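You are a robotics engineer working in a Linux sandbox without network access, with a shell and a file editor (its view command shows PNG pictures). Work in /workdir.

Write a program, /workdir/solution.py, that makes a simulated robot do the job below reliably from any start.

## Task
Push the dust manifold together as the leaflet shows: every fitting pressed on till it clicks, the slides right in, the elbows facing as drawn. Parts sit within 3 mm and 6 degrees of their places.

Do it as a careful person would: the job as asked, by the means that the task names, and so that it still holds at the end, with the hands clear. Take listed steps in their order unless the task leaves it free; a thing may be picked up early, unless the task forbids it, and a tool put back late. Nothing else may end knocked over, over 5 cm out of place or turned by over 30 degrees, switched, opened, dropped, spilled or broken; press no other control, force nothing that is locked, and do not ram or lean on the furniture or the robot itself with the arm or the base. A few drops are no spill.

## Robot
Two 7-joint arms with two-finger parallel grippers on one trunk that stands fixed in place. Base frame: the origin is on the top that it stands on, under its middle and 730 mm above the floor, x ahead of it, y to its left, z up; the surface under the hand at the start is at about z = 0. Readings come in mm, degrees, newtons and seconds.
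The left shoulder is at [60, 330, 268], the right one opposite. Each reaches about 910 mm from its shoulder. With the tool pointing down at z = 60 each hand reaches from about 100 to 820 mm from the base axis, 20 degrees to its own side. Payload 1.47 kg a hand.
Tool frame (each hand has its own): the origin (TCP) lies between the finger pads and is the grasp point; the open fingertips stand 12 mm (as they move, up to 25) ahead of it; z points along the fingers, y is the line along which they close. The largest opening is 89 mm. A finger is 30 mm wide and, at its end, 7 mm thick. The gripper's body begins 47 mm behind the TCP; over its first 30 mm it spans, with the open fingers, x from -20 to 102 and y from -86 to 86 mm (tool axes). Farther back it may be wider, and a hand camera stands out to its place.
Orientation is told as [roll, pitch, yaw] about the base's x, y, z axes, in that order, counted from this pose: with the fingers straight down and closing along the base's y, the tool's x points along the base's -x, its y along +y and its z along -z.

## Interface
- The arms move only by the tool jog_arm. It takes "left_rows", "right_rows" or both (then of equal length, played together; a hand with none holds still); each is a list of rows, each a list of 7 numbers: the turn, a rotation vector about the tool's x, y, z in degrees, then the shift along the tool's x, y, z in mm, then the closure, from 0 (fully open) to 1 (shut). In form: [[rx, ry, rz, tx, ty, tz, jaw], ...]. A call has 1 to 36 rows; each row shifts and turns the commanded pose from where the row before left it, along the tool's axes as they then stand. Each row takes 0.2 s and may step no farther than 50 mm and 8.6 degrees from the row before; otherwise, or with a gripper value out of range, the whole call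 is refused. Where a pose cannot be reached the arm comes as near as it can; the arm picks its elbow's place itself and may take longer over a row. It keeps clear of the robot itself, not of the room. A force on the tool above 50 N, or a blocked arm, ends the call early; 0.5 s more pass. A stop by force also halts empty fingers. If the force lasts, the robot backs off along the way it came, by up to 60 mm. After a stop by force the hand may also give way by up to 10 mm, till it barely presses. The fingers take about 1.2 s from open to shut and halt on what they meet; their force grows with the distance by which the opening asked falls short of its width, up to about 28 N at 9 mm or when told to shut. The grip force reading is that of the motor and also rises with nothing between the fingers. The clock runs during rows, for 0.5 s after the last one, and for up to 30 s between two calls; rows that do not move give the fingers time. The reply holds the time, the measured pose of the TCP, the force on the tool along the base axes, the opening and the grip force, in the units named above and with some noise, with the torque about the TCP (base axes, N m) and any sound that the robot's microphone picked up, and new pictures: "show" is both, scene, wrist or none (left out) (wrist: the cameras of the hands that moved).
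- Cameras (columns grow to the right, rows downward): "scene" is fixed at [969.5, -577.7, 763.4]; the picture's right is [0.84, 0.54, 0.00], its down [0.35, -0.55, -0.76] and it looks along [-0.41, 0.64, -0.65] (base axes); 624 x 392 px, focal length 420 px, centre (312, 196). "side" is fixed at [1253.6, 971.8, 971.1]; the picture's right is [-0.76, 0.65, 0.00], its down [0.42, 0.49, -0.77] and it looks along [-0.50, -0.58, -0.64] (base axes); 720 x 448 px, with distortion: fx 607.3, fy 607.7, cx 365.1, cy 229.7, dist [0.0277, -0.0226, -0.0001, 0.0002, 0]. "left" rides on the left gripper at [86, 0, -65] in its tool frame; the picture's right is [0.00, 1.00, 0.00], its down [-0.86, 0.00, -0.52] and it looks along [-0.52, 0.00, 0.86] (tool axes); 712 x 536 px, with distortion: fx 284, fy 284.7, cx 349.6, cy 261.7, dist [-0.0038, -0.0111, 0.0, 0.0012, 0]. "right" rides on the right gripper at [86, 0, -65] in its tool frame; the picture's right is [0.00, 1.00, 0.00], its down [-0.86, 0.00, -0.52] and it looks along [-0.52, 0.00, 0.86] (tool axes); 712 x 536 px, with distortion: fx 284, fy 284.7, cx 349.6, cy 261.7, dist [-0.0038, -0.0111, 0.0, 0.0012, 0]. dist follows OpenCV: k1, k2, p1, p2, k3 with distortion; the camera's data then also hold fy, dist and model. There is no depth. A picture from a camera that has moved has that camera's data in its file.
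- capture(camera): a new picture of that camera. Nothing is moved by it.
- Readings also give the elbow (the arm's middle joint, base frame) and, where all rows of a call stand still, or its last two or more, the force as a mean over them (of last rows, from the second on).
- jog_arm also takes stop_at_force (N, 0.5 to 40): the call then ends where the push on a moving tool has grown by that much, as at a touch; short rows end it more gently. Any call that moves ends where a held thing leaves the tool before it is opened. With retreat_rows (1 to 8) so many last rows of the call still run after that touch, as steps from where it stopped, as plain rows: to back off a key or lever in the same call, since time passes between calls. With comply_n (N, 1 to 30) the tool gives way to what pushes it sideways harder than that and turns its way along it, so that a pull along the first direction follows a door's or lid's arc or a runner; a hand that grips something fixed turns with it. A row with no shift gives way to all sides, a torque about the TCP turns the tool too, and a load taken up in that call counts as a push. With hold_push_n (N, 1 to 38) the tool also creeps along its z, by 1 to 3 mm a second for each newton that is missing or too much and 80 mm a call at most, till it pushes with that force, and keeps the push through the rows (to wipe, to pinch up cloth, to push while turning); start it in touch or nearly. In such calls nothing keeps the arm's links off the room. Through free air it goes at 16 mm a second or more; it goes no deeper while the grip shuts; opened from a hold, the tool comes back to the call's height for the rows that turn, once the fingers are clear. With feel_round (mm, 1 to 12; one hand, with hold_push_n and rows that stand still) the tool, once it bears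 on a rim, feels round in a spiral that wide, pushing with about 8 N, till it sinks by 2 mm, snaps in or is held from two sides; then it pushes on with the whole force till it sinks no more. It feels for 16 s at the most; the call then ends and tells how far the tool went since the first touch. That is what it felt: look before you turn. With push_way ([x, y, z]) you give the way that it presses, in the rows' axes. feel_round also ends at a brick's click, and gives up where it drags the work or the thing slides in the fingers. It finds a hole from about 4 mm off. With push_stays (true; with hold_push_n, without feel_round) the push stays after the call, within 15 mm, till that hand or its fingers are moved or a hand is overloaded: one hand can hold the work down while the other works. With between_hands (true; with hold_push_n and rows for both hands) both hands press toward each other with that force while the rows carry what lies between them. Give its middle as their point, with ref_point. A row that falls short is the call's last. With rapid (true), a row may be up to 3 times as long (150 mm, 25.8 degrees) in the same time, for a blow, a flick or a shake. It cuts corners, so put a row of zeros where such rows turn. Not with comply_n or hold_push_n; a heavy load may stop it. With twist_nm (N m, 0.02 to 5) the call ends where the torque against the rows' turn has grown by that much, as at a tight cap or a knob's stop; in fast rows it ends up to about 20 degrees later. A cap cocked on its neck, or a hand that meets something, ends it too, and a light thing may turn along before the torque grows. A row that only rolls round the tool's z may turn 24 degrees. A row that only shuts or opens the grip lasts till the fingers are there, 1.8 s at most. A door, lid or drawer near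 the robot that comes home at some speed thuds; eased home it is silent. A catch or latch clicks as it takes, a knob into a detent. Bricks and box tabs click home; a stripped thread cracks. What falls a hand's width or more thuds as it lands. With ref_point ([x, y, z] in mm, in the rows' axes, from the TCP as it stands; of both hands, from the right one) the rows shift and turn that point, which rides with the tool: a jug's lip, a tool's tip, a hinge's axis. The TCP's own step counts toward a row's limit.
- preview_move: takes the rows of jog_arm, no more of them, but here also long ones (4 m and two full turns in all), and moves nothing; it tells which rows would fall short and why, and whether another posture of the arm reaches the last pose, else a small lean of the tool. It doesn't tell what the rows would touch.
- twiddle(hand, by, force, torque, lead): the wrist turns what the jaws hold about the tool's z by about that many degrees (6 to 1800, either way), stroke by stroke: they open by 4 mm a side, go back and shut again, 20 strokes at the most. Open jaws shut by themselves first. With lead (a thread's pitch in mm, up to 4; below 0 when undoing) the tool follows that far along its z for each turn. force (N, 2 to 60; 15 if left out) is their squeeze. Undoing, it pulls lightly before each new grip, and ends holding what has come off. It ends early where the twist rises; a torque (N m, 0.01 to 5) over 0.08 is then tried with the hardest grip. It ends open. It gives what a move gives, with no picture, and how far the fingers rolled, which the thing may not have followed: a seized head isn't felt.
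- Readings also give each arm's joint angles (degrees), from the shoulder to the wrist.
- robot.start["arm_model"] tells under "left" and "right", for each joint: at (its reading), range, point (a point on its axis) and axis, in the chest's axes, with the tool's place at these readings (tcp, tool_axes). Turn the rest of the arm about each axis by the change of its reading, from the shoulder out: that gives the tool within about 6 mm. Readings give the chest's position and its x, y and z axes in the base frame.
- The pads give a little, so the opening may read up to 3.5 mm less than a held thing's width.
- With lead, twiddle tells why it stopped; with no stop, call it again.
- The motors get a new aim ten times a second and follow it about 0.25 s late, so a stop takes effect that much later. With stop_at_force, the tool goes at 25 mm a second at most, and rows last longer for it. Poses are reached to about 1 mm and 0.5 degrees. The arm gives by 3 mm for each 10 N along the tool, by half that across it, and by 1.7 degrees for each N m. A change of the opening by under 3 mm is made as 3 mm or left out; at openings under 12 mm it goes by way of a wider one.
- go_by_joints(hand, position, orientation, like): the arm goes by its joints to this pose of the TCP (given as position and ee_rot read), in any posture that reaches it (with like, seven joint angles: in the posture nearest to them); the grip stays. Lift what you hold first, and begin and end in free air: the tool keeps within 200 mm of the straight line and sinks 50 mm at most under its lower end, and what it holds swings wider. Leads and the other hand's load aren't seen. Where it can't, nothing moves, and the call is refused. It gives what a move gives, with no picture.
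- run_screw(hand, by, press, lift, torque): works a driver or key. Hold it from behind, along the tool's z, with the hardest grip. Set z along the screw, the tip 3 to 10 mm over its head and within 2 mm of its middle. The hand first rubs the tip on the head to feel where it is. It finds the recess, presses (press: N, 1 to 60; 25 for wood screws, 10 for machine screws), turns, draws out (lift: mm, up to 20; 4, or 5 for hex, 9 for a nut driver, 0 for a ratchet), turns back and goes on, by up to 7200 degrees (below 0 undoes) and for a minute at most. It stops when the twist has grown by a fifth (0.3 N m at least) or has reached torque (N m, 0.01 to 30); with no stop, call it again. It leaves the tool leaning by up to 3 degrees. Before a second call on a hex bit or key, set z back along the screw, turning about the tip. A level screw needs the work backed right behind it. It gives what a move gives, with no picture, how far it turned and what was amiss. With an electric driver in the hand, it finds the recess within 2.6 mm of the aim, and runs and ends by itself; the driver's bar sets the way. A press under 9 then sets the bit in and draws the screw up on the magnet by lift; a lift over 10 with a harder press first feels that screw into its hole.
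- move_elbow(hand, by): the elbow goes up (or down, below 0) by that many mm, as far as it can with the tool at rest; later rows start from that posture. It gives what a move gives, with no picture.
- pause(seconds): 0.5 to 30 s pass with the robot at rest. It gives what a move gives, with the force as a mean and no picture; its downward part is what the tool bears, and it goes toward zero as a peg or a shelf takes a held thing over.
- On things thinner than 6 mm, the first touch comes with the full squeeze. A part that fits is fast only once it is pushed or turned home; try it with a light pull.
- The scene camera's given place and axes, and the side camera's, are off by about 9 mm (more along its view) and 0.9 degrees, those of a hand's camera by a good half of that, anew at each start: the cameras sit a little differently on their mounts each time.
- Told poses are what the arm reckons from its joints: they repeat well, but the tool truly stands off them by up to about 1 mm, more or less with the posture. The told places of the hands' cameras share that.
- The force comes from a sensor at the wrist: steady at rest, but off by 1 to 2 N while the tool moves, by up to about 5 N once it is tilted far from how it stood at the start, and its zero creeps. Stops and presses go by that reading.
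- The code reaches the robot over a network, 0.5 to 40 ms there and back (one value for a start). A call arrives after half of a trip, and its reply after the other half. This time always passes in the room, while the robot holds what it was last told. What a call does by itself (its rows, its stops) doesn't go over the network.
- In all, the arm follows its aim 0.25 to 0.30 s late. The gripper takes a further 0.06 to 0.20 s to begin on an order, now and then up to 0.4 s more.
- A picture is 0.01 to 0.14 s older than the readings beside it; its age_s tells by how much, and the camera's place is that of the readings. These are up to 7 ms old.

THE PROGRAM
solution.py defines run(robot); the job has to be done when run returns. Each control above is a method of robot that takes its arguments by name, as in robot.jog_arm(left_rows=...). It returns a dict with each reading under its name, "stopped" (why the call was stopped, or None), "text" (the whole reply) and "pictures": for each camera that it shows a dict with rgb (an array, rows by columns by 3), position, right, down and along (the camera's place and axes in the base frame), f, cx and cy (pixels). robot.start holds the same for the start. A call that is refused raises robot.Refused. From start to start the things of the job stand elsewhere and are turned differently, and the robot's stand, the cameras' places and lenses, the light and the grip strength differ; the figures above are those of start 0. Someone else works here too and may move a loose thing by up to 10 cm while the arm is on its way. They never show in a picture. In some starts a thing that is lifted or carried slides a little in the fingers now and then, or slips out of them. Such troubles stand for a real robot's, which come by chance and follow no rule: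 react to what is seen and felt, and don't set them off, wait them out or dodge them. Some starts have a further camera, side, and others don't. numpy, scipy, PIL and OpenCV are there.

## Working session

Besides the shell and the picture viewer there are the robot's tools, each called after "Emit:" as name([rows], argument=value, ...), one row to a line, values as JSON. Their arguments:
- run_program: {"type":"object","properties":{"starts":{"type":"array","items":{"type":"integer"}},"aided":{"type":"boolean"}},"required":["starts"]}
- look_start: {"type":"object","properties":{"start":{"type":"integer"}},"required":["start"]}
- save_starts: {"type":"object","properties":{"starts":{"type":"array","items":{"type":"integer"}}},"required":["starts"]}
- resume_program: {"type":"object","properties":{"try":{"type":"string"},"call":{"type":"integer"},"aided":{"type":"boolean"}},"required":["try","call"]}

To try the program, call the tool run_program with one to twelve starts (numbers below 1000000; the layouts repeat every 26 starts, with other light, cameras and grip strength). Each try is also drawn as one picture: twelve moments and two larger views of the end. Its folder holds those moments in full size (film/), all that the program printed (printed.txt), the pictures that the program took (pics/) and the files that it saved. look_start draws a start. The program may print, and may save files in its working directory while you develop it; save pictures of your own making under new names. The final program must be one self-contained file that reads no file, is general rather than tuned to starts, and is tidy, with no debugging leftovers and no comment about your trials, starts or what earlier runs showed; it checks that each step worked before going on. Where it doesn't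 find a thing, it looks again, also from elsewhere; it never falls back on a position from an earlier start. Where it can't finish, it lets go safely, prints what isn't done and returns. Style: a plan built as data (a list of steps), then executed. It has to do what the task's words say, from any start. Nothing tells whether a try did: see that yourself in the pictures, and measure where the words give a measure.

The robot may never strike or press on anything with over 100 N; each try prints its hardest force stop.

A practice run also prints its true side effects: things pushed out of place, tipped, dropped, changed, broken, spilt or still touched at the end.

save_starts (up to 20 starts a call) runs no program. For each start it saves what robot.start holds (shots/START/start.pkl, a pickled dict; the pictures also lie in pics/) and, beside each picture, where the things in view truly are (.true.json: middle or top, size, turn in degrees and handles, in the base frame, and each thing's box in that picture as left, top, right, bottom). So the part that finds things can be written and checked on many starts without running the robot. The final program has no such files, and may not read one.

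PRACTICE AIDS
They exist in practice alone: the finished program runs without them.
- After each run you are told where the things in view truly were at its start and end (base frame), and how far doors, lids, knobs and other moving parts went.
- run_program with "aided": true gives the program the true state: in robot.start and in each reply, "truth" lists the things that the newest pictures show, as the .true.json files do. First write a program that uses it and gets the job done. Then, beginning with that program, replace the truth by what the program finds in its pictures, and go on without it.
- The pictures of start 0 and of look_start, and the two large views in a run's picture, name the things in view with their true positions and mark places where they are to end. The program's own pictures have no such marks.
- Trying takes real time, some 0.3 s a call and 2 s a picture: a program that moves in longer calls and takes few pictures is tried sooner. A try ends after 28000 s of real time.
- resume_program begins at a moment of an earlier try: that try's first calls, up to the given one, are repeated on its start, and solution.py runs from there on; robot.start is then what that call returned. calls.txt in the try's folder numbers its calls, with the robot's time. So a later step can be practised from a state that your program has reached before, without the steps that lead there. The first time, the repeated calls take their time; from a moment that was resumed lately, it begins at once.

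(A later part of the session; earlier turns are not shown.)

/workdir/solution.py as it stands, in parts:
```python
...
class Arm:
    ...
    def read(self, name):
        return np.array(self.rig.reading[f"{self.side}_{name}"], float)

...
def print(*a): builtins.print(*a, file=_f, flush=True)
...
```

```bash
cd /workdir && awk 'length>130' src/*.py | head; cat build.sh; ls runs | tail -8; grep -l leant runs/043*/log.txt; grep -h "left the tool\|leant on" runs/043*/calls.txt | cut -c1-250 | head -20
```

```text
#!/bin/sh
cd /workdir
if [ "$1" = final ]; then cat src/*.py > solution.py; else cat src/*.py dev_head.py $@ > solution.py; fi
python -c "import ast;ast.parse(open('solution.py').read())" && wc -l solution.py
042_start186
042_start187
042_start189
042_start190
043_start193
043_start197
043_start205
043_start215
```

```bash
cd /workdir && ./ov.sh 043 330 | cut -c1-400 | head -80
```

```text
== 043_start193
  619 red slide | 2.0 l14/15 l14/15 ; 915 insp 3.2/1.5 ; press_home
  1159 small elbow | 6.2 l32/11 l32/53 r28/25 r28/33 ; press_home
  1300 medium elbow | 6.0 l35/19 l35/40 r39/58 r39/30
  1468 The manifold is complete. | 
  1469 real 1674 cpu 226 calls 1040 pics 168 | 
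== 043_start197
  205 blue gate | 5.3 l41/28 l41/71 r41/76 r41/15
  584 yellow slide | 2.4 r14/11 r14/0 ; 611 HALT seat the right arm has no posture for its goal ; 2.3 l14/0 l14/0
  719 red slide | 1.5 r14/0 r14/0 ; 744 HALT check_grasp the red slide slipped out of the fingers ; 2.8 l14/15 l14/15
  843 small riser | NONE ; make_room ; 5.8 l25/37 l25/45
  1108 small elbow | 4.9 l32/2 l32/65 r28/30 r28/21 ; 1233 insp 1.5/4.3 ; 1245 insp 1.5/4.0 ; 2.1 l44/15 l44/15
  1304 medium elbow | 7.9 l39/25 l39/68 r35/37 r35/21 ; 1337 HALT check_grasp the medium elbow slipped out of the fingers ; 7.5 r35/22 r35/65 l39/68 l39/15
  1526 The manifold is complete. | 
  1527 real 1888 cpu 268 calls 1066 pics 182 | 
== 043_start205
  783 small riser | 5.0 l25/20 l25/75 ; press_home
  884 medium riser | 4.0 r39/26 r39/69 l32/54 l32/0
  1060 small elbow | 17.1 l32/32 l32/25 r28/65 r28/15 ; 1083 HALT pick_up the small elbow could not be gripped ; 19.5 l32/32 l32/75 ; 1106 HALT pick_up the small elbow could not be gripped ; 22.2 l32/32 l32/25 r28/65 r28/15 ; 1129 HALT pick_up the small elbow could not be gripped ; 24.4 l32/32 l32/75 ; 1152 HALT pick_up the small elbow could not be gripped ; 27.1 l32/32 l32/25 r28/65 r28/15 ; 1175
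  1248 medium elbow | 3.5 l39/7 l39/34 r35/66 r35/15 ; press_home
  1379 large elbow | 3.8 l47/6 l47/52 r47/53 r47/0
  1486 The manifold is complete. | 
  1487 real 1887 cpu 299 calls 1041 pics 171 | 
== 043_start215
  734 small riser | 4.5 l32/5 l32/19 r25/76 r25/15
  830 medium riser | NONE ; 3.8 l32/35 l32/60
  1041 small elbow | 9.4 l28/16 l28/53 r32/57 r32/45
  1139 medium elbow | 4.5 l39/12 l39/44 r35/76 r35/33 ; 1258 insp 1.7/10.4 ; 1.9 l35/0 l35/0 ; press_home
  1363 large elbow | 6.0 l47/6 l47/49 r43/75 r43/47 ; press_home
  1510 The manifold is complete. | 
  1511 real 1852 cpu 243 calls 1060 pics 176 | 
```

```bash
cd /workdir && awk '$1>=1055 && $1<=1250' runs/043_start205/log.txt | cut -c1-260 | head -90
```

```text
(no output)
```

```bash
cd /workdir && grep -n "def pick_up" -A75 src/*.py | cut -d- -f3- | cut -c1-140
```

```text
src/j_job.py:107:    def pick_up(self, hold):
        """Takes the part and lifts it, after a light pull has shown that it is free."""
        arm, self.rig.obstacles = hold.arm, self.bench.obstacles()
        hold.make_way()
        zero = self.take(hold)
        start, self.lay = arm.aim, self.held.pose
        arm.move(shifted(start, 4 * Z), step=2)
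        self.part.held_fast = (zero - arm.force)[2] > 4.5
        if self.part.held_fast:
            arm.move(start)
            self.release()
            raise Halt(f"the {self.part.name} does not come free")
        self.part.pose, self.rig.obstacles = None, self.bench.obstacles(but=self.part)
        arm.move(shifted(start, LIFT * Z), step=7)
        self.check_grasp()

    def carry_to(self, at, near):
        """Takes the part through free air to a pose, with the arm near a given posture."""
        arm, tool = self.holder, at @ inverse(self.grasp)
        (posture,), (reached,) = arm.linkage.solve(tool[None], near[None])
        arm.go(tool, posture if reached else None)

    def hand_over(self, given, taken):
        self.carry_to(given.at, given.full_posture)
        self.check_grasp()
        giver, width = self.holder, self.width
        shift, angle = difference(self.part, self.grasp, inverse(self.grips.tools[given.grip]))
        if shift > 8 or angle > 15:
            raise Halt(f"the {self.part.name} has slid in the fingers")
        self.take(replace(taken, at=self.held.pose @ inverse(given.at) @ taken.at))
        self.withdraw(giver, width)
        self.check_grasp()
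        giver.park()

    def as_held(self, find_holds):
        """The best hold of the arm that has the part, with the grip as it truly is; None if there is none."""
        holds = find_holds([self.grips.add(inverse(self.grasp), self.width)])
        return next((hold for hold in holds if hold.arm is self.holder), None)

    def set_down(self, hold):
        hold.make_way()
        self.carry_to(shifted(hold.at, LIFT * Z), hold.full_posture)
        self.check_grasp()
        self.holder.move(shifted(hold.at, 8 * Z) @ inverse(self.grasp), step=3, stop_at_force=5)
        self.holder.feel_along(-26 * Z, 3, step=1)
        self.release()

    def call_helper(self, seat):
        """Brings the other hand to where its camera sees the held part from another side; None if it gets nowhere."""
        arm, part, tool = self.holder, self.held, seat @ inverse(self.grasp)
        hand = rough_gripper_balls(self.width + PLAY)
        arm.claim = np.vstack([carry_balls(backed(tool, back), hand) for back in (0, STAND_OFF)])
        rays = Shape.SIGHTS[abs(Shape.SIGHTS[:, 2] + .5) < .35]
        points, body = carry(part.pose, evenly(part.shape.creases, 40)), arm.outline()
        merits = np.sin(np.radians(angle_between(rays, part.middle - carry(arm.tool, HAND_CAMERA[:3, 3]))))
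        merits *= 1.5 + rays[:, :2] @ unit((part.middle - arm.other.linkage.shoulder)[:2]) / 2
        for i, eye in enumerate(part.middle - 210 * rays):
            hidden = cut_by_balls(points, eye, body)
            for thing in (self.bench.chamber, self.bench.leaflet):
                hidden |= thing.shape.hides(carry(inverse(thing.pose), points), carry(inverse(thing.pose), eye))
            merits[i] *= 1 - hidden.mean()
        rays = rays[np.argsort(-merits)]
        there = arm.other.aim_at(part.middle, rays[:12], 210) or arm.other.aim_at(part.middle, rays[:24], 300)
        arm.claim = NO_BALLS
        return arm.other if there else None

    def line_up(self, helper, offset):
        """Brings the part close to its seat shifted by an offset in the chamber's axes; gives the seat."""
        for _ in range(3):
            seat = self.check_grasp(helper)
            goal = shifted(seat, self.bench.chamber.pose[:3, :3] @ offset)
            shift, angle = difference(self.part, self.held.pose, goal)
            if np.linalg.norm((goal - self.held.pose)[:2, 3]) > 20 or angle > 15:
                raise Halt(f"the {self.part.name} or its seat has moved")
            tool = goal @ inverse(self.grasp)
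            if self.holder.follow([tool], 5) and (self.rig.leaning or self.holder.would_touch(tool)):
```

```bash
cd /workdir && head -5 runs/043_start205/log.txt; grep -n "small elbow" runs/043_start205/log.txt | cut -c1-250| head -70
```

```text
 > survey 
   . #1 2s jog l [389.9, 248.0, 350.3] F [-0.2, 0.1, -0.3] w 88.9   
   . #2 3s jog r [549.3, -330.5, 350.4] F [-0.1, 0.0, 0.3] w 88.9   
   . #3 4s go_ l [389.2, 248.6, 349.7] F [0.1, -0.2, 0.1] w 88.9  dq 2 like [  73.  -39.  -40.  121.  -24.   91. -120.] got [  70.  -38.  -39.  121.  -23.   90. -121.] 
   . #4 PIC 1 left
63:      small elbow  cpu 121
1060: > fit small elbow
1061:   > confirm small elbow
1083:     !! HALT pick_up the small elbow could not be gripped 0.64
1085:   > confirm small elbow
1106:     !! HALT pick_up the small elbow could not be gripped 0.64
1108:   > confirm small elbow
1129:     !! HALT pick_up the small elbow could not be gripped 0.63
1131:   > confirm small elbow
1152:     !! HALT pick_up the small elbow could not be gripped 0.64
1154:   > confirm small elbow
1175:     !! HALT pick_up the small elbow could not be gripped 0.63
1177:   > confirm small elbow
```

```bash
cd /workdir && sed -n 1,106p src/j_job.py
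```

```text
# ---------------------------------------------------------------- handling a part

def difference(part, a, b):
    """By how many mm and degrees two poses of a part differ."""
    change = inverse(a) @ b
    angle = angle_between(change[:3, 2], Z) if part.is_round else np.linalg.norm(rotvec_of(change[:3, :3]))
    return np.linalg.norm(carry(change, part.shape.middle) - part.shape.middle), angle


def spun_like(part, seat):
    """The seat, which for a round part is turned about its axis as the part is."""
    return pose(seat[:3, 3], swing(part.pose[:3, 2], seat[:3, 2]) @ part.pose[:3, :3]) if part.is_round else seat


class Fitter:
    """Takes one part to its seat. While a hand holds it, its grasp is its pose in that tool's frame."""

    def __init__(self, bench, part):
        self.bench, self.rig, self.part = bench, bench.rig, part
        self.planner = Planner(bench, part)
        self.grips, self.holder, self.grasp, self.width, self.lay = self.planner.grips, None, None, None, None
        self.trouble = f"the {part.name} does not get to its seat"

    @property
    def held(self):
        tool = self.holder.tool
        return replace(self.part, pose=tool @ self.grasp, stiffness=PINCHED, axes=tool[:3, :3], in_shadow=True)

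    def pictures(self, *arms):
        return self.bench.balanced([arm.look() for arm in arms])

    def refit(self, part, views, others, margin=.08):
        """A fit that keeps near the part's pose, unless one farther off is better borne out by a margin."""
        near = best_fits(part, [part.pose], views, others, CLOSING_IN)[0]
        far = near if near[0] > .55 else fit_near(part, views, others)
        sureness, fit = far if far[0] > max(near[0], SURE) + margin else near
        return sureness, replace(fit, pose=spun_like(part, fit.pose))

    def sighting(self, arm, expected):
        """The part's pose as the hand that is about to take it sees it."""
        views, others = self.pictures(arm), self.bench.things(but=self.part)
        if views[0].sees(carry(expected, self.part.shape.hull), others).mean() < .35:
            return expected
        sureness, fit = self.refit(replace(self.part, pose=expected, stiffness=KNOWN, in_shadow=True), views, others)
        shift, angle = difference(self.part, expected, fit.pose)
        if sureness < DOUBTFUL or shift > 10 or angle > 8:
            raise Halt(f"the {self.part.name} is not where it was")
        return fit.pose

    def take(self, hold):
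        """Closes a hand on the part, coming up to it gently; gives the force that the free hand read."""
        arm, width = hold.arm, self.grips.widths[hold.grip]
        arm.open_to(width + PLAY)
        arm.go(backed(hold.tool, STAND_OFF), hold.empty_posture)
        seen, zero = self.sighting(arm, hold.at), arm.force
        tool = seen @ self.grips.tools[hold.grip]
        arm.follow([backed(tool, back) for back in (45, 25, 10, 0)], 6)
        if np.linalg.norm(arm.tool[:3, 3] - tool[:3, 3]) < 3.5:
            arm.open_to(0)
        if not max(width - 6, 1) < arm.opening < width + 4:
            self.withdraw(arm, width)
            raise Halt(f"the {self.part.name} could not be gripped")
        self.holder, self.grasp, self.width = arm, inverse(arm.tool) @ seen, width
        return zero

    def withdraw(self, arm, width, tool=None):
        """Opens a hand and backs it off, from where it is or from a pose close by."""
        arm.load = NO_BALLS
        arm.open_to(width + PLAY)
        if tool is not None:
            arm.retreat(tool)
        arm.retreat(backed(arm.aim, STAND_OFF))

    def release(self, tool=None):
        arm, self.part.pose, self.holder = self.holder, self.held.pose, None
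        self.withdraw(arm, self.width, tool)

    def notice_loss(self):
        """Where the fingers have shut on nothing, the part is looked for under them from now on."""
        if self.holder and self.holder.opening < np.clip(self.width - 8, 1, 10):
            under = self.held.middle * (X + Y)
            under += self.bench.floor_at(under) * Z
            self.part.pose = resting(self.part.shape, self.held.pose[None, :3, :3], under[None])[0]
            self.holder.load, self.holder = NO_BALLS, None
            return True
        return False

    def check_grasp(self, *helpers):
        """Sees how the part sits in the fingers now, and with a helper's camera also where its seat is; gives the seat."""
        if self.notice_loss():
            raise Halt(f"the {self.part.name} slipped out of the fingers")
        arm, views, others = self.holder, self.pictures(self.holder, *filter(None, helpers)), self.bench.things(but=self.part)
        manifold = self.bench.manifold_in(views, self.held) if helpers else self.bench.chamber
        fit = self.refit(self.held, views[:1], others)[1]
        for view in views[1:]:
            sureness, seen = fit_in(view, fit, [manifold])
            if sureness > FAIRLY_SURE and np.linalg.norm(miss := fit.middle - seen.middle) > 2:
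                manifold.pose, view.told = shifted(manifold.pose, miss), shifted(view.told, miss)
            fit = self.refit(fit, views, [manifold, self.bench.leaflet], .04)[1]
            refine([manifold, fit], views, (2, 1.4, 1, .7, .5), [manifold, fit, self.bench.leaflet], also=[view])
        self.grasp = inverse(arm.tool) @ fit.pose
        arm.load = balls_at(14 * np.unique(np.round(carry(self.grasp, self.part.shape.cloud) / 14), axis=0), 11)
        return spun_like(fit, self.bench.seat_of(self.part, manifold))
```

```bash
cd /workdir && sed -n 1060,1112p runs/043_start205/log.txt | cut -c1-250; echo ...;  sed -n 1175,1205p runs/043_start205/log.txt | cut -c1-250
```

```text
 > fit small elbow
   > confirm small elbow
     . #759 1103s go_ r [412.4, -334.1, 788.2] F [-0.2, 0.2, 0.0] w 50.8  dq 2 
     . #760 1105s go_ l [387.7, -57.7, 342.2] F [2.1, 2.2, -0.2] w 43.2  dq 0 
     . #761 1108s go_ l [781.4, 266.9, 174.0] F [0.7, 0.5, 0.2] w 43.2  dq 1 
     . #762 1109s go_ l [782.0, 267.6, 134.9] F [1.0, 1.0, 0.1] w 43.2  dq 0 
     . #763 PIC 122 left
     . #764 1112s go_ l [754.8, 266.8, 120.8] F [1.5, 0.5, 0.5] w 43.2  dq 1 
     . #765 PIC 123 left
     < confirm 0.61 True  
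   > next_move
     < next_move  17.1 l32/32 l32/25 r28/65 r28/15 cpu 9
   > pick_up 
     . #766 1122s go_ l [730.1, 207.3, 515.1] F [2.3, 1.4, -0.1] w 43.2  dq 2 
     . #767 1124s go_ l [699.1, 335.8, 637.5] F [2.4, 2.0, -0.1] w 43.2  dq 1 
     . #768 1126s go_ l [801.6, 275.6, 92.0] F [1.3, 1.0, 0.0] w 43.2  dq 4 like [ 167.  -50. -154.   80.  -59.   33.   54.] got [ 164.  -51. -150.   80.  -62.   35.   56.] 
     > sighting 
       . #769 PIC 124 left
       < sighting 0.64 [-0.4  0.  -0.2] [0.  0.1 0.1] 
     . #770 1128s jog l [812.8, 280.2, 77.0] F [1.2, 0.7, 0.3] w 43.2 stop=6  
     . #771 1131s jog l [822.4, 282.2, 59.6] F [1.3, 0.9, 0.3] w 43.2 stop=6  
     . #772 1132s jog l [830.7, 285.1, 47.8] F [1.2, 0.7, 0.2] w 43.2 stop=6  
     . #773 1136s jog l [797.7, 275.6, 102.7] F [1.4, 0.8, 0.3] w 43.2 stop=8  
     !! HALT pick_up the small elbow could not be gripped 0.64
   > let_go
   > confirm small elbow
     . #774 1138s go_ l [691.8, 324.7, 615.0] F [1.7, 2.0, -0.3] w 43.2  dq 0 
     . #775 1140s go_ l [733.4, 205.3, 497.2] F [1.5, 1.5, -0.4] w 43.2  dq 1 
     . #776 1142s go_ l [781.3, 266.2, 135.1] F [0.7, 0.8, 0.2] w 43.2  dq 1 
     . #777 PIC 125 left
     . #778 1146s go_ l [755.2, 265.9, 120.7] F [1.3, 0.5, 0.6] w 43.2  dq 0 
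     . #779 PIC 126 left
     < confirm 0.62 True  
   > next_move
     < next_move  19.5 l32/32 l32/75 cpu 8
   > pick_up 
     . #780 1156s go_ l [729.6, 207.4, 517.5] F [2.4, 1.5, 0.2] w 43.2  dq 3 
     . #781 1158s go_ l [698.4, 337.1, 638.4] F [2.1, 2.0, -0.2] w 43.2  dq 1 
     . #782 1161s go_ l [801.9, 276.2, 93.1] F [1.1, 0.8, -0.1] w 43.2  dq 6 like [ 167.  -50. -154.   80.  -59.   33. -126.] got [ 163.  -52. -148.   80.  -64.   36. -124.] 
     > sighting 
       . #783 PIC 127 left
       < sighting 0.64 [ 0.1 -0.3 -0.3] [ 0.  -0.   0.1] 
     . #784 1163s jog l [813.0, 278.9, 77.7] F [1.1, 0.8, 0.2] w 43.2 stop=6  
     . #785 1165s jog l [822.1, 282.6, 59.4] F [1.3, 0.8, 0.3] w 43.2 stop=6  
     . #786 1166s jog l [829.9, 284.3, 47.3] F [1.3, 0.7, 0.3] w 43.2 stop=6  
     . #787 1170s jog l [797.3, 275.1, 102.5] F [1.4, 1.0, 0.2] w 43.2 stop=8  
     !! HALT pick_up the small elbow could not be gripped 0.64
   > let_go
   > confirm small elbow
     . #788 1173s go_ l [691.8, 325.3, 613.8] F [1.7, 1.9, -0.5] w 43.2  dq 1 
     . #789 1174s go_ l [734.1, 204.5, 496.1] F [1.6, 1.4, -0.7] w 43.2  dq 2 
     . #790 1176s go_ l [782.0, 267.2, 134.0] F [0.8, 0.4, 0.3] w 43.2  dq 0 
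     . #791 PIC 128 left
...
     !! HALT pick_up the small elbow could not be gripped 0.63
   > let_go
   > confirm small elbow
     . #830 1273s go_ l [692.7, 327.5, 613.7] F [2.2, 1.8, -0.5] w 43.2  dq 1 
     . #831 1275s go_ l [733.3, 206.6, 496.2] F [1.8, 1.8, -0.3] w 43.2  dq 2 
     . #832 1277s go_ l [781.6, 265.7, 134.8] F [1.1, 1.0, -0.1] w 43.2  dq 1 
     . #833 PIC 137 left
     . #834 1280s go_ l [755.1, 265.1, 122.3] F [1.5, 0.5, 0.4] w 43.2  dq 1 
     . #835 PIC 138 left
     < confirm 0.61 True  
   > next_move
     < next_move  29.4 l32/34 l32/75 cpu 8
   > pick_up 
     . #836 1290s go_ l [738.7, 215.0, 513.0] F [2.5, 2.0, -0.2] w 43.2  dq 3 
     . #837 1291s go_ l [703.8, 344.0, 642.8] F [2.5, 2.4, -0.6] w 43.2  dq 1 
     . #838 1294s go_ l [804.8, 298.7, 90.9] F [1.2, 1.1, -0.3] w 43.2  dq 6 like [ 157.  -51. -150.   86.  -43.   18. -142.] got [ 154.  -53. -146.   85.  -48.   20. -139.] 
     > sighting 
       . #839 PIC 139 left
       < sighting 0.64 [ 0.   0.1 -0. ] [0.  0.1 0.1] 
     . #840 1296s jog l [815.2, 296.5, 73.2] F [1.4, 1.0, -0.5] w 43.2 stop=6  
     . #841 1298s jog l [826.2, 293.9, 57.1] F [1.0, 1.1, -0.3] w 43.2 stop=6  
     . #842 1300s jog l [835.2, 293.9, 44.9] F [1.0, 1.1, -0.1] w 43.2 stop=6  
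     . #843 1301s jog l [839.8, 291.4, 35.6] F [1.3, 1.1, -0.2] w 43.2 stop=6  
     . #844 1303s jog l [839.8, 291.9, 36.3] F [1.3, 0.9, -0.4] w 31.7   
     . #845 1304s jog l [840.1, 291.8, 40.8] F [1.3, 1.1, -0.7] w 31.7   
     . #846 1306s jog l [839.7, 291.1, 106.7] F [1.3, 0.8, -0.3] w 31.7   
     > check_grasp
       . #847 PIC 140 left
       < check_grasp 0.57 [-0.1  0.3  0.4] [0.7 0.7 0.1]  
   > seat 
     . #848 1308s go_ l [788.4, 269.2, 106.0] F [1.4, 1.0, -0.6] w 31.7  dq 4 like [ 152.  -51. -140.   87.  -47.   26. -126.] got [ 150.  -53. -136.   86.  -51.   28. -124.] 
```

```bash
cd /workdir && grep -n "^77[0-3]\|^ *77[0-3]\|#77[0-3]" runs/043_start205/calls.txt | cut -c1-600; sed -n 180,330p src/j_job.py
```

```text
770:770 1127.9 s jog_arm
771:771 1130.6 s jog_arm
772:772 1132.3 s jog_arm
773:773 1135.6 s jog_arm
                raise Halt(f"the {self.part.name} or its seat has moved")
            tool = goal @ inverse(self.grasp)
            if self.holder.follow([tool], 5) and (self.rig.leaning or self.holder.would_touch(tool)):
                raise Halt(f"the {self.holder.side} arm has no room to line up the {self.part.name}")
            if shift < 3.5 and angle < 3:
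                break
        return seat

    def press_on(self, helper):
        """Sets the held part on its stub and pushes it down until it clicks or starts to slide in the fingers."""
        arm = self.holder
        for feeling in (0, 0, 3, 5):
            seat = self.line_up(helper, (STUB + 12) * Z)
            start, zero, tool = arm.aim, arm.force, seat @ inverse(self.grasp)
            if not arm.follow([shifted(tool, (STUB + above) * Z) for above in (8, 5, 2.5)], 4, step=1.5):
                arm.feel_along(-(STUB + 1) * Z, 4, step=1)
            arm.ease(-Z, shifted(tool, -2.5 * Z), 5, zero, step=1)
            if feeling and (arm.tool - tool)[2, 3] > STUB - 4:
                arm.press(-Z, 10, feel_round=feeling)
            miss = (arm.tool - tool)[:3, 3]
            if miss[2] < STUB - 4 and np.linalg.norm(miss[:2]) < 4 + feeling / 2:
                if np.linalg.norm(inverse(self.grasp)[:2, 3]) < self.part.shape.high[1] + 4:
                    arm.ease(-Z, shifted(tool, -2.5 * Z), 30, zero, step=2.5)
                if self.rig.clicks or difference(self.part, self.check_grasp(helper), self.held.pose)[0] < 6:
                    return shifted(arm.aim, max((tool - arm.tool)[2, 3], 0) * Z)
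            arm.retreat(shifted(arm.aim, (start - arm.aim)[2, 3] * Z))
        raise Halt(f"the {self.part.name} does not go on to its stub")

    def slide_in(self, helper):
        """Feeds the held slide into its slot and pushes it to its stop, too lightly to move the chamber."""
        arm, travel = self.holder, 2 * self.part.radius + 20
        for error in (0 * Z, 0 * Z, 1.5 * X, -1.5 * X, 1.2 * Z, -1.2 * Z, 3 * X, -3 * X):
            seat = self.line_up(helper, error - travel * Y)
            zero, inward, tool = arm.force, seat[:3, 1], shifted(seat, seat[:3, :3] @ error) @ inverse(self.grasp)
            arm.follow([shifted(tool, (ahead - travel) * inward) for ahead in (2, 4.5)], 3, step=1.2)
            arm.ease(inward, shifted(tool, 1.5 * inward), 4.5, zero, step=1.5)
            short = (tool - arm.tool)[:3, 3] @ inward
            if short < 7:
                return arm.aim
            arm.retreat(shifted(arm.aim, (short - travel) * inward))
        raise Halt(f"the {self.part.name} does not go into its slot")

    def seat(self, planned):
        """Puts the held part on its seat and lets it go there; gives pictures of how it sits."""
        arm, hold, sliding = self.holder, self.as_held(self.planner.on_seat), self.part.kind == "slide"
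        if hold is None and difference(self.part, self.grasp, inverse(self.grips.tools[planned.grip]))[0] > 3:
            raise Halt(f"the {self.part.name} has slid in the fingers")
        hold = hold or planned
        hold.make_way()
        self.carry_to(shifted(hold.at, hold.route[-1]), hold.full_posture)
        start = shifted(hold.at, hold.route[1] if sliding else (STUB + 12) * Z)
        above = arm.aim
        try:
            arm.move(start @ inverse(self.grasp), step=4, stop_at_force=5)
            helper, self.rig.clicks = self.call_helper(hold.at), 0
            slack = self.slide_in(helper) if sliding else self.press_on(helper)
        except Halt:
            arm.retreat(shifted(arm.aim, (above - arm.aim)[2, 3] * Z))
            raise
        self.release(slack)
        return self.pictures(arm, *filter(None, [helper]))

    def push_on(self):
        """Takes a slide that is part way in its slot by its knob and pushes it on to its stop; tells whether a hand could."""
        picks = self.planner.picks()
        if not picks:
            return False
        arm, self.rig.obstacles = picks[0].arm, self.bench.obstacles()
        picks[0].make_way()
        zero, seat = self.take(picks[0]), self.bench.seat_of(self.part)
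        arm.ease(seat[:3, 1], shifted(seat, 2 * seat[:3, 1]) @ inverse(self.grasp), 5, zero, step=1.5)
        self.release()
        return True

    def press_home(self):
        """Bears on the part from above with the fingertips, or squeezes a slide into its gate; tells whether a hand could."""
        self.rig.obstacles = self.bench.obstacles(but=self.part)
        holds = self.planner.presses()
        if not holds:
            return False
        hold, arm, self.rig.obstacles = holds[0], holds[0].arm, self.bench.obstacles()
        hold.make_way()
        arm.open_to(self.part.crown.width)
        arm.go(backed(hold.tool, STAND_OFF), hold.empty_posture)
        tool = shifted(hold.tool, (self.part.pose - hold.at)[:3, 3] * (X + Y) / 2)
        tool = inverse(self.bench.chamber.pose) @ tool
        tool, start, zero = self.bench.manifold_in(self.pictures(arm), self.part).pose @ tool, arm.aim, arm.force
        arm.follow([backed(shifted(tool, 8 * Z), back) for back in (32, 12, 0)], 5)
        if arm.tool[2, 3] - tool[2, 3] < 10:
            arm.feel_along(-8 * Z, 4, step=1)
            if self.part.kind == "slide":
                arm.open_to(2 * self.part.radius + 32)
                self.part.held_fast = 35 < arm.opening - 2 * self.part.radius < 38.7
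                arm.open_to(self.part.crown.width)
            else:
                arm.ease(-Z, shifted(tool, -8 * Z), 38, zero, step=2.5)
        arm.retreat(start)
        return True

    def inspect(self, views):
        """Corrects the pose of the part at its seat; gives its offset in the seat's axes, and by what angle it is off."""
        manifold = self.bench.manifold_in(views, self.part)
        seat = self.bench.seat_of(self.part, manifold)
        starts = [spun_like(self.part, seat), manifold.pose @ inverse(self.bench.chamber.pose) @ self.part.pose]
        fit = best_fits(replace(self.part, stiffness=KNOWN, in_shadow=True), starts, views, [manifold], CLOSING_IN)[0][1]
        sureness, fit = self.refit(fit, views, [manifold])
        if sureness < DOUBTFUL and not self.rig.clicks:
            raise Halt(f"the {self.part.name} is not seen on its seat")
        self.part.pose = self.bench.chamber.pose @ inverse(manifold.pose) @ (fit.pose if sureness > DOUBTFUL else seat)
        return self.offset()

    def offset(self):
        seat = self.bench.seat_of(self.part)
        return carry(inverse(seat), self.part.middle) - self.part.shape.middle, difference(self.part, seat, self.part.pose)[1]

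    def is_started(self, slack=0.0):
        """Whether the part stands on its stub, or has its blade in its slot."""
        (x, y, z), angle = self.offset()
        if self.part.kind == "slide":
            return np.hypot(x, z) < 5 + slack and -2 * self.part.radius - 12 < y < 4 + slack and angle < 10
        return np.hypot(x, y) < 4 + slack and abs(z) < 8 + slack and angle < 7

    def is_askew(self):
        """Whether the part is turned so far on its stub that it had better be set on anew, while tries are left."""
        turned = azimuth_of((inverse(self.bench.seat_of(self.part)) @ self.part.pose)[:3, 0])
        return not self.part.is_round and abs(turned) > min(3 + .7 * len(self.part.failures), 5.5)

    def finish(self, views):
        """Checks the part on its seat and presses it home where it isn't yet; tells whether it is."""
        sliding = self.part.kind == "slide"
        for pressed in range(4 if sliding else 3):
            if pressed:
                near = not sliding or self.offset()[0][1] > -8
                if not (near and self.press_home() or sliding and self.push_on()):
                    break
                ahead = azimuth_of(self.part.middle - self.bench.nearest_arms(self.part.middle)[0].linkage.shoulder)
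                views = self.bench.look_closely(self.part.middle, [ahead - 55, ahead + 55])
            offset, _ = self.inspect(views)
            if self.rig.clicks and not sliding:
                return True
            if not self.is_started():
                break
            if self.part.held_fast and np.linalg.norm(offset) < 3 or sliding and offset[1] > -1.2:
                return True
            if not sliding and self.is_askew():
                break
        return False

    def let_go(self):
        """Puts a part that is still in a hand on a free spot: upright, as it lay or as it hangs; or else on what is under it."""
        if self.notice_loss() or self.holder is None:
```

```bash
cd /workdir && ls src; wc -l src/*; grep -n "def follow" -A45 src/*.py | cut -d- -f3- | cut -c1-140; grep -n "setbacks\|failed\|\.tried" src/*.py | head -20
```

```text
a_geometry.py
b_shapes.py
c_things.py
d_body.py
e_arm.py
f_vision.py
g_find.py
h_bench.py
i_plan.py
j_job.py
   110 src/a_geometry.py
   196 src/b_shapes.py
   189 src/c_things.py
   196 src/d_body.py
   423 src/e_arm.py
   240 src/f_vision.py
   131 src/g_find.py
   324 src/h_bench.py
   320 src/i_plan.py
   448 src/j_job.py
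  2577 total
src/e_arm.py:358:    def follow(self, tools, force, step=3.0):
        """Goes through poses of the tool, making up at each for the arm's sag and friction; tells whether it had to stop."""
        return any(self.would_touch(tool) or self.move(tool @ inverse(self.tool) @ self.aim, step=step, stop_at_force=force)
                   or self.rig.leaning for tool in tools)

    def retreat(self, target):
        """Goes straight to a pose, on through light touches, and stops only where it is held back again and again."""
        return any(not self.move(target, step=5, stop_at_force=8) for _ in range(3))

    def ease(self, way, goal, force, zero, step):
        """Pushes along a direction step by step, yielding sideways, up to a click, so much force or the goal pose."""
        for _ in range(60):
            load = self.force - zero
            against = -load @ way
            if self.rig.clicks or against > force or (goal - self.tool)[:3, 3] @ way < 0:
                break
            aside = load + against * way
            onward = np.clip(.3 * (force + 3 - against - np.linalg.norm(aside)), .5, step)
            self.move(shifted(self.aim, np.clip(.3 * aside, -1.5, 1.5) + onward * way), step=1.7)
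        self.move(self.tool)

    def feel_along(self, shift, force, step=1.5):
        """Shifts the tool slowly until it meets so much force; tells whether it did."""
        return bool(self.move(shifted(self.aim, shift), step=step, stop_at_force=force))

    def open_to(self, opening):
        jaw = 1 - float(np.clip(opening, 0, WIDEST)) / WIDEST
        if jaw != self.jaw:
            self.jaw = jaw
            self.jog([np.zeros(6)])

    def press(self, way, force, **options):
        """Pushes along a direction with the tool otherwise at rest."""
        stopped = self.jog(np.zeros((5, 6)), hold_push_n=force, push_way=(self.tool[:3, :3].T @ way).tolist(), **options)
        self.aim = self.tool
        return stopped

    def look(self):
        return self.rig.look(self.camera)

    def look_round(self):
        """Pictures all round from where the hand is, with only its wrist turning."""
        views = []
        for roll in sorted((-120, 0, 120), reverse=bool(self.posture[6] > 0)):
            with suppress(Halt):
                self.go_to_posture(np.append(self.posture[:6], roll))

src/h_bench.py:272:    def follow_neighbours(self, part, views):
        """Corrects the poses of the loose parts round one, which may have been nudged or moved."""
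        astray = []
        for other in self.loose:
            if other is not part and np.linalg.norm(other.middle - part.middle) < 140:
                seen = views_of(other.middle, views, [self.chamber, self.leaflet], 3)
                if len(seen) > 1:
                    sureness, fit = self.best_fit(other, [other.pose], seen, self.things(other))
                    if sureness > FAIRLY_SURE:
                        other.pose = fit.pose
                    else:
                        astray.append(other)
        if astray:
            self.find_parts(astray, views, part.middle, 220, at_least=.38)

    def find_slot(self, gate, views):
        """Turns a gate's pose so that its slot is on the right side; tells whether the slot could be made out."""
        quarters, others = pose(rotation=turn(np.arange(0, 360, 90)[:, None] * Z)), self.things(gate)
        sides, best = gate.pose @ quarters, [(0.0, 0.0)] * 4
        unvisited = abs(sides[:, 2, 1]) < .7
        while True:
            for view in views:
                sureness, fit = best_fits(replace(gate, stiffness=NEAR), [gate.pose], [view], others, CLOSING_IN, 700)[0]
                if sureness > FAIRLY_SURE:
                    seen = [slot_shade(replace(gate, pose=side), view, others) for side in fit.pose @ quarters]
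                    best = list(map(max, best, seen))
            heights, shades = np.transpose(best)
            slotted, plain = (heights > 5) & (shades > SHADED), (heights > 8.5) & (shades < PLAIN)
            unvisited &= ~plain
            if not unvisited.any() and not slotted.any():
                slotted = ~plain
            if slotted.sum() == 1:
                gate.pose = sides[slotted.argmax()]
                return True
            if not unvisited.any():
                return False
            side = np.argmax(unvisited * (1 + shades))
            views, unvisited[side] = self.look_closely(gate.middle, [azimuth_of(sides[side, :3, 1])], 52), False

    def locate(self, part):
        """Gives close pictures of a part; where it isn't as thought, follows other leads and then searches the bench anew."""
        if part.pose is not None:
            self.last_seen.append(replace(part))
        for search in range(3):
            if search:
                self.rig.obstacles, part.leads = Obstacles(self.things() + self.last_seen, floor=60), []
src/i_plan.py:111:        """A cost for poses of the tool where this arm has failed with the part, higher if it was turned alike."""
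```

```bash
cd /workdir && sed -n 95,215p src/i_plan.py; sed -n 330,448p src/j_job.py
```

```text
class Planner:
    """Works out how a part gets from where it lies to its seat."""

    def __init__(self, bench, part):
        self.bench, self.part, self.grips = bench, part, Grips(part)

    def spins(self, frame):
        """The poses that count as the same; for a round part, one of them has its y level."""
        if not self.part.is_round:
            return frame[None]
        up = frame[2, :3] + 1e-6 * X
        return frame @ pose(rotation=turn((azimuth_of(up) + np.arange(0, 360, 15))[:, None] * Z))

    def misgivings(self, arm, tools):
        """A cost for poses of the tool where this arm has failed with the part, higher if it was turned alike."""
        return sum((np.linalg.norm(tools[:, :3, 3] - hold.tool[:3, 3], axis=1) < 80)
                   * (1 + 3 * (np.einsum("nij,ij->n", tools[:, :3, :3], hold.tool[:3, :3]) > 2.6))
                   for hold in self.part.failures if hold.arm is arm)

    def reachable(self, tools, route, tries):
        """For each arm, the postures at the grip, for the empty and for the full hand; their cost is infinite if out of reach."""
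        stations = tools, backed(tools, STAND_OFF), shifted(tools, route[-1]), shifted(tools, route[len(route) // 2])
        for arm in self.bench.rig.arms:
            wrists = np.linalg.norm(tools[:, :3, 3] - 247 * tools[:, :3, 2] - arm.linkage.shoulder, axis=1)
            which, costs = np.flatnonzero(wrists < 740), np.full(len(tools), np.inf)
            postures, hand, tightest = np.zeros((4, len(tools), 7)), rough_gripper_balls(45), np.zeros(len(tools))
            if len(which):
                postures[0, which], costs[which] = arm.postures_for(tools[which], hand, least=6, tries=tries, touching=True)
            for i, ends in enumerate(stations):
                if len(which := np.flatnonzero(costs < np.inf)):
                    postures[i, which], reached = arm.linkage.solve(ends[which], postures[0, which], 8 if i else 1)
                    gaps = np.minimum(arm.clearance(postures[i, which], hand, touching=True), arm.leeway(postures[i, which]))
                    reached &= (abs(postures[i, which] - postures[0, which]).max(1) < 40) & (gaps > 6)
                    strains = arm.linkage.strain(postures[i, which]) / 4 + np.maximum(.75 - gaps / 29, 0)
                    costs[which] += np.where(reached, strains, np.inf)
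                    tightest[which] = np.maximum(tightest[which], arm.tightness(postures[i, which]))
            yield arm, postures[:3], costs + tightest / 2

    def holds(self, poses, route, lean, grips=None, tries=4):
        """The best hold for each arm and grip, over some poses of the part, with the tool at most so far from upright."""
        grips = np.array(sorted(set(self.grips.regular if grips is None else grips)), int)
        at, grip = (index.ravel() for index in np.meshgrid(np.arange(len(poses)), grips))
        tools = poses[at] @ self.grips.tools[grip]
        leans = angle_between(tools[:, :3, 2], -Z)
        costs = np.where(leans < lean, self.grips.costs[grip] / 2 + 2.5 * (leans / lean) ** 2, np.inf)
        order = np.argsort(costs + np.random.default_rng(0).uniform(0, 1.5, len(costs)))[:np.isfinite(costs).sum()]
        obstacles, best, kept = self.bench.rig.obstacles, {}, 0
        for start in range(0, len(order), 600):
            batch = order[start:start + 600]
            batch = batch[self.grips.sound(grip[batch])]
            gaps = np.full(len(batch), np.inf)
            stations = [(0, 0 * Z, PLAY), (0, 0 * Z, 2), (30, 0 * Z, PLAY), (STAND_OFF, 0 * Z, PLAY)]
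            for back, shift, wider in stations + [(0, shift, 2) for shift in route]:
                placed = shifted(backed(tools[batch], back), shift)
                gaps = np.minimum(gaps, hand_gaps(obstacles, placed, self.grips.widths[grip[batch]] + wider))
                batch, gaps = batch[gaps > .7], gaps[gaps > .7]
            for arm, postures, strains in self.reachable(tools[batch], route, tries):
                totals = costs[batch] + strains / 2 + 3 * (1 - gaps / 7) ** 2 + self.misgivings(arm, tools[batch])
                for i, total, *three in zip(batch, totals, *postures):
                    if total < getattr(best.get((arm, grip[i])), "cost", np.inf):
                        best[arm, grip[i]] = Hold(arm, grip[i], poses[at[i]], tools[i], route, *three, total)
            kept += len(batch)
            if kept > 1200 and best:
                break
        return sorted(best.values(), key=lambda hold: hold.cost)

    def on_bench(self, poses, grips=None, tries=4):
        return self.holds(poses, np.array([.5, 1])[:, None] * LIFT * Z, 65, grips, tries)

    def on_seat(self, grips=None):
        seat = self.bench.seat_of(self.part)
        route = np.array([.3, .6, 1])[:, None] * LIFT * Z
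        if self.part.kind == "slide":
            out = -(2 * self.part.radius + 20) * seat[:3, 1]
            route = np.array([out / 2, out, out + 45 * Z])
        return self.holds(self.spins(seat), route, 100, grips)

    def carries(self, picks, ends):
        """The cheapest move in which one hand takes the part all the way, as a list of none or one."""
        ends = {(hold.arm, hold.grip): hold for hold in ends}
        return cheapest(Move([pick, end], swerve(pick.full_posture, end.full_posture))
                        for pick in picks if (end := ends.get((pick.arm, pick.grip))))

    def varied(self, holds, count):
        """The best holds, with no more than two of any one orientation of the grip."""
        kept, seen = [], Counter()
        for hold in holds:
            key = hold.arm, self.grips.widths[hold.grip], tuple(np.round(self.grips.tools[hold.grip, :3, 1:3].ravel() * 2.5))
            seen[key] += 1
            if seen[key] <= 2:
                kept.append(hold)
        return kept[:count]

    def gaps_between_hands(self, given, taken, spin):
        """For one grip and each of several others, how near the two grippers come as the part changes hands."""
        tools, widths = inverse(self.grips.tools[given]) @ spin @ self.grips.tools[taken], self.grips.widths[taken]
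        gaps, width = np.full(len(taken), np.inf), self.grips.widths[given]
        stations = [(0, 2, 0, 2), (0, 2, 0, PLAY), (0, PLAY, 0, 2)]
        stations += [station for back in (20, 45) for station in ((0, 2, back, PLAY), (back, PLAY, 0, 2))]
        for giver_back, giver_wider, taker_back, taker_wider in stations:
            giver = gripper_balls(width + giver_wider) - [0, 0, giver_back, 0]
            for i in np.flatnonzero(gaps > 2):
                taker = carry_balls(backed(tools[i], taker_back), gripper_balls(widths[i] + taker_wider))
                gaps[i] = min(gaps[i], gap_between(taker, giver))
        return gaps

    def meeting(self, pick, end, spin):
        """The giver's and the taker's hold where they can meet, low over the bench; None if there is no such place."""
        grips = self.grips.tools[pick.grip], spin @ self.grips.tools[end.grip]
        things = [thing.middle for thing in (self.bench.chamber, *self.bench.boards)]
        spots = np.array([(a + b) / 2 * (X + Y) + height * Z for a, b in combinations_with_replacement(things, 2)
                          for height in (130, 200, 280)])
        chance = np.random.default_rng(0)
        poses = pose(chance.choice(spots, 12000), Rotation.random(12000, chance).as_matrix()) @ pose(-self.part.shape.middle)
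        costs = poses[:, 2, 3] / 150
        for hold, grip in zip((pick, end), grips):
            tools = poses @ grip
            wrists = tools[:, :3, 3] - 247 * tools[:, :3, 2] - hold.arm.linkage.shoulder
            costs += (angle_between(tools[:, :3, 2], -Z) / 75) ** 4
        if self.notice_loss() or self.holder is None:
            return
        self.rig.obstacles = self.bench.obstacles(but=self.part)
        stands = list(self.planner.stands([self.holder.linkage.shoulder], self.lay, pose(rotation=TOOL_DOWN) @ self.grasp))
        for drop, poses in product((0, 14), stands):
            hold = self.as_held(lambda grips: self.planner.on_bench(shifted(poses, drop * Z), grips))
            with suppress(Halt):
                if hold:
                    self.set_down(hold)
            if self.notice_loss() or self.holder is None:
                return
        self.holder.follow([shifted(self.holder.tool, -down * Z) for down in np.arange(10, self.held.middle[2], 10)], 4)
        self.release()

    def carry_out(self, move):
        """Makes a move; tells whether the part is home after it. Whatever happens, the hands are empty afterward."""
        try:
            self.pick_up(hold := move.holds[0])
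            if len(move.holds) > 2:
                self.hand_over(move.holds[1], hold := move.holds[2])
            hold = move.holds[-1]
            if not move.seats:
                self.set_down(hold)
            elif not self.finish(self.seat(hold)):
                raise Halt(f"the {self.part.name} does not go home")
            return move.seats
        except SETBACKS as setback:
            self.trouble = str(setback)
            self.part.failures.append(hold)
            self.let_go()
            return False

    def make_room(self):
        """Puts aside a part that keeps the fingers from this one; tells whether there was such a part."""
        for other in self.planner.in_the_way():
            mover = Fitter(self.bench, other)
            self.bench.locate(other)
            if move := mover.planner.aside():
                mover.carry_out(move)
                return True
        return False

    def fit(self):
        self.rig.clicks = 0
        for _ in range(8):
            views = self.bench.locate(self.part)
            if self.is_started(slack=5):
                if self.finish(views):
                    return self.bench.fix(self.part)
                if self.part.kind == "slide" and self.is_started():
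                    break
            known = self.part.kind != "gate" or self.bench.find_slot(self.part, views)
            move = known and self.planner.next_move() or self.planner.aside()
            if move is None and not self.make_room():
                raise Halt(f"the hands find no way to take the {self.part.name} to its seat")
            if move and self.carry_out(move):
                return self.bench.fix(self.part)
        raise Halt(self.trouble)


# ---------------------------------------------------------------- the plan

@dataclass
class Step:
    """What to do, with which part, and in which of the leaflet's pictures."""
    picture: int
    action: str
    part: str = ""


def make_plan():
    colours = "blue", "yellow", "red"
    return [Step(1, "survey"), Step(2, "fit", "adaptor"), Step(2, "fit", "cap"),
            *(Step(3, "fit", f"{colour} gate") for colour in colours),
            *(Step(4, "fit", f"{colour} slide") for colour in colours),
            *(Step(5, "fit", f"{SIZES[colour]} riser") for colour in colours),
            *(Step(6, "fit", f"{SIZES[colour]} elbow") for colour in colours),
            Step(7, "stand_clear")]


class Job:
    def __init__(self, robot):
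        self.rig = Rig(robot)
        self.bench, self.surveyed = Bench(self.rig), False

    def survey(self, _):
        self.bench.take_stock(self.bench.first_look() + self.bench.tour())
        self.surveyed = True

    def fit(self, step):
        part = self.bench.parts[step.part]
        if not self.surveyed:
            raise Halt("the bench has not been made out")
        if part.mate and not self.bench.parts[part.mate].fitted:
            raise Halt(f"the {part.mate} is not on")
        Fitter(self.bench, part).fit()

    def stand_clear(self, _):
        self.rig.obstacles = self.bench.obstacles()
        for arm in self.rig.arms:
            arm.park()

    def trouble_with(self, step):
        try:
            getattr(self, step.action)(step)
        except SETBACKS as setback:
            return str(setback)
        return None


def run(robot):
    job, undone = Job(robot), []
    for _, steps in groupby(make_plan(), lambda step: step.picture):
        put_off = [step for step in steps if job.trouble_with(step)]
        undone += [(step, trouble) for step in put_off if (trouble := job.trouble_with(step))]
    for step, trouble in undone:
        print(f"Not done: {step.action} {step.part}: {trouble}")
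    if not undone:
        print("The manifold is complete.")
```

```bash
cd /workdir && grep -n "def would_touch" -A22 src/e_arm.py;  grep -n "def move(" -A40 src/e_arm.py
```

```text
251:    def would_touch(self, tool):
252-        """Whether a link would come up against something, were the tool to go straight to a pose."""
253-        here, there = self.link_gap(np.vstack([self.posture, self.linkage.solve(tool[None], self.posture[None], 6)[0]]))
254-        return there < min(here, 0) - 1
255-
256-    def postures_for(self, targets, hand, others=None, least=4.0, tries=6, touching=False):
257-        """For each target the least strained clear posture and its cost, which is infinite if there is none."""
258-        guesses = self.linkage.guesses(targets, tries)
259-        guesses[:, 0, :6] = self.posture[:6]
260-        postures, reached = self.linkage.solve(np.repeat(targets, tries, 0), guesses.reshape(-1, 7))
261-        costs = np.full(len(postures), np.inf)
262-        if reached.any():
263-            found = postures[reached]
264-            gaps = self.clearance(found, hand, others, touching)
265-            strains = self.linkage.strain(found) + self.tightness(found) / 2
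266-            costs[reached] = np.where(gaps < least, np.inf, strains - gaps / 30 + 1)
267-        costs = (costs + travel(postures, self.posture) / 250).reshape(-1, tries)
268-        best = np.arange(len(targets)), costs.argmin(1)
269-        return postures.reshape(-1, tries, 7)[best], costs[best]
270-
271-    def go(self, target, posture=None):
272-        """Goes through free air to a pose of the tool."""
273-        if posture is None:
348:    def move(self, target, step=14.0, **options):
349-        """Goes straight to a pose of the tool; tells why it stopped early, if it did."""
350-        change = inverse(self.aim) @ target
351-        rotvec, shift = rotvec_of(change[:3, :3]), change[:3, 3]
352-        count = int(np.clip(np.ceil(max(np.linalg.norm(shift) / step, np.linalg.norm(rotvec) / 5)), 1, 36))
353-        rows = [[*rotvec / count, *turn(-rotvec * i / count) @ shift / count] for i in range(count)]
354-        stopped = self.jog(rows, **options)
355-        self.aim = self.tool if stopped or "comply_n" in options else target
356-        return stopped
357-
358-    def follow(self, tools, force, step=3.0):
359-        """Goes through poses of the tool, making up at each for the arm's sag and friction; tells whether it had to stop."""
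360-        return any(self.would_touch(tool) or self.move(tool @ inverse(self.tool) @ self.aim, step=step, stop_at_force=force)
361-                   or self.rig.leaning for tool in tools)
362-
363-    def retreat(self, target):
364-        """Goes straight to a pose, on through light touches, and stops only where it is held back again and again."""
365-        return any(not self.move(target, step=5, stop_at_force=8) for _ in range(3))
366-
367-    def ease(self, way, goal, force, zero, step):
368-        """Pushes along a direction step by step, yielding sideways, up to a click, so much force or the goal pose."""
369-        for _ in range(60):
370-            load = self.force - zero
371-            against = -load @ way
372-            if self.rig.clicks or against > force or (goal - self.tool)[:3, 3] @ way < 0:
373-                break
374-            aside = load + against * way
375-            onward = np.clip(.3 * (force + 3 - against - np.linalg.norm(aside)), .5, step)
376-            self.move(shifted(self.aim, np.clip(.3 * aside, -1.5, 1.5) + onward * way), step=1.7)
377-        self.move(self.tool)
378-
379-    def feel_along(self, shift, force, step=1.5):
380-        """Shifts the tool slowly until it meets so much force; tells whether it did."""
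381-        return bool(self.move(shifted(self.aim, shift), step=step, stop_at_force=force))
382-
383-    def open_to(self, opening):
384-        jaw = 1 - float(np.clip(opening, 0, WIDEST)) / WIDEST
385-        if jaw != self.jaw:
386-            self.jaw = jaw
387-            self.jog([np.zeros(6)])
388-
```

```bash
cd /workdir && ./build.sh final && grep -n "truth\|open(\|pickle\|print(\|sleep\|start0\|TODO\|debug" solution.py; python - <<'E'
import ast,re,collections
src=open('solution.py').read()
t=ast.parse(src)
names=collections.Counter(re.findall(r"[A-Za-z_][A-Za-z_0-9]*",src))
for n in ast.walk(t):
    if isinstance(n,(ast.FunctionDef,ast.ClassDef)) and names[n.name]<2 and not n.name.startswith('__'): print('unused',n.name)
    if isinstance(n,(ast.Import,ast.ImportFrom)):
        for a in n.names:
            if names[a.asname or a.name.split('.')[0]]<2: print('unused import',a.name)
for n in t.body:
    if isinstance(n,ast.Assign):
        for x in ast.walk(n.targets[0]):
            if isinstance(x,ast.Name) and names[x.id]<2: print('unused const',x.id)
E
sed -n 1,40p solution.py; cp solution.py /tmp/solution_final_1.py
```

```text
2577 solution.py
2575:        print(f"Not done: {step.action} {step.part}: {trouble}")
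2577:        print("The manifold is complete.")
unused run
"""Assembles the dust manifold.

Lengths are in mm and angles in degrees; a pose is a 4 x 4 matrix. Every part has its origin in the
middle of its underside and z up as it sits in the finished manifold. The chamber's front, with the
labels, is its -y side.
"""
from collections import Counter
from contextlib import suppress
from copy import copy
from dataclasses import dataclass, field, replace
from functools import cache, partial, cached_property
from itertools import combinations, combinations_with_replacement, groupby, islice, product

import cv2
import numpy as np
from scipy.sparse.csgraph import dijkstra
from scipy.spatial import ConvexHull, cKDTree
from scipy.spatial.distance import cdist
from scipy.spatial.transform import Rotation

X, Y, Z = np.eye(3)


# ---------------------------------------------------------------- poses

def unit(v):
    v = np.asarray(v, float)
    return v / np.maximum(np.linalg.norm(v, axis=-1, keepdims=True), 1e-9)


def turn(rotvec):
    return Rotation.from_rotvec(rotvec, degrees=True).as_matrix()


def rotvec_of(rotation):
    return Rotation.from_matrix(rotation).as_rotvec(degrees=True)


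def pose(place=(0, 0, 0), rotation=np.eye(3)):
    """One pose, or a stack of them from stacks of places and rotations."""
```

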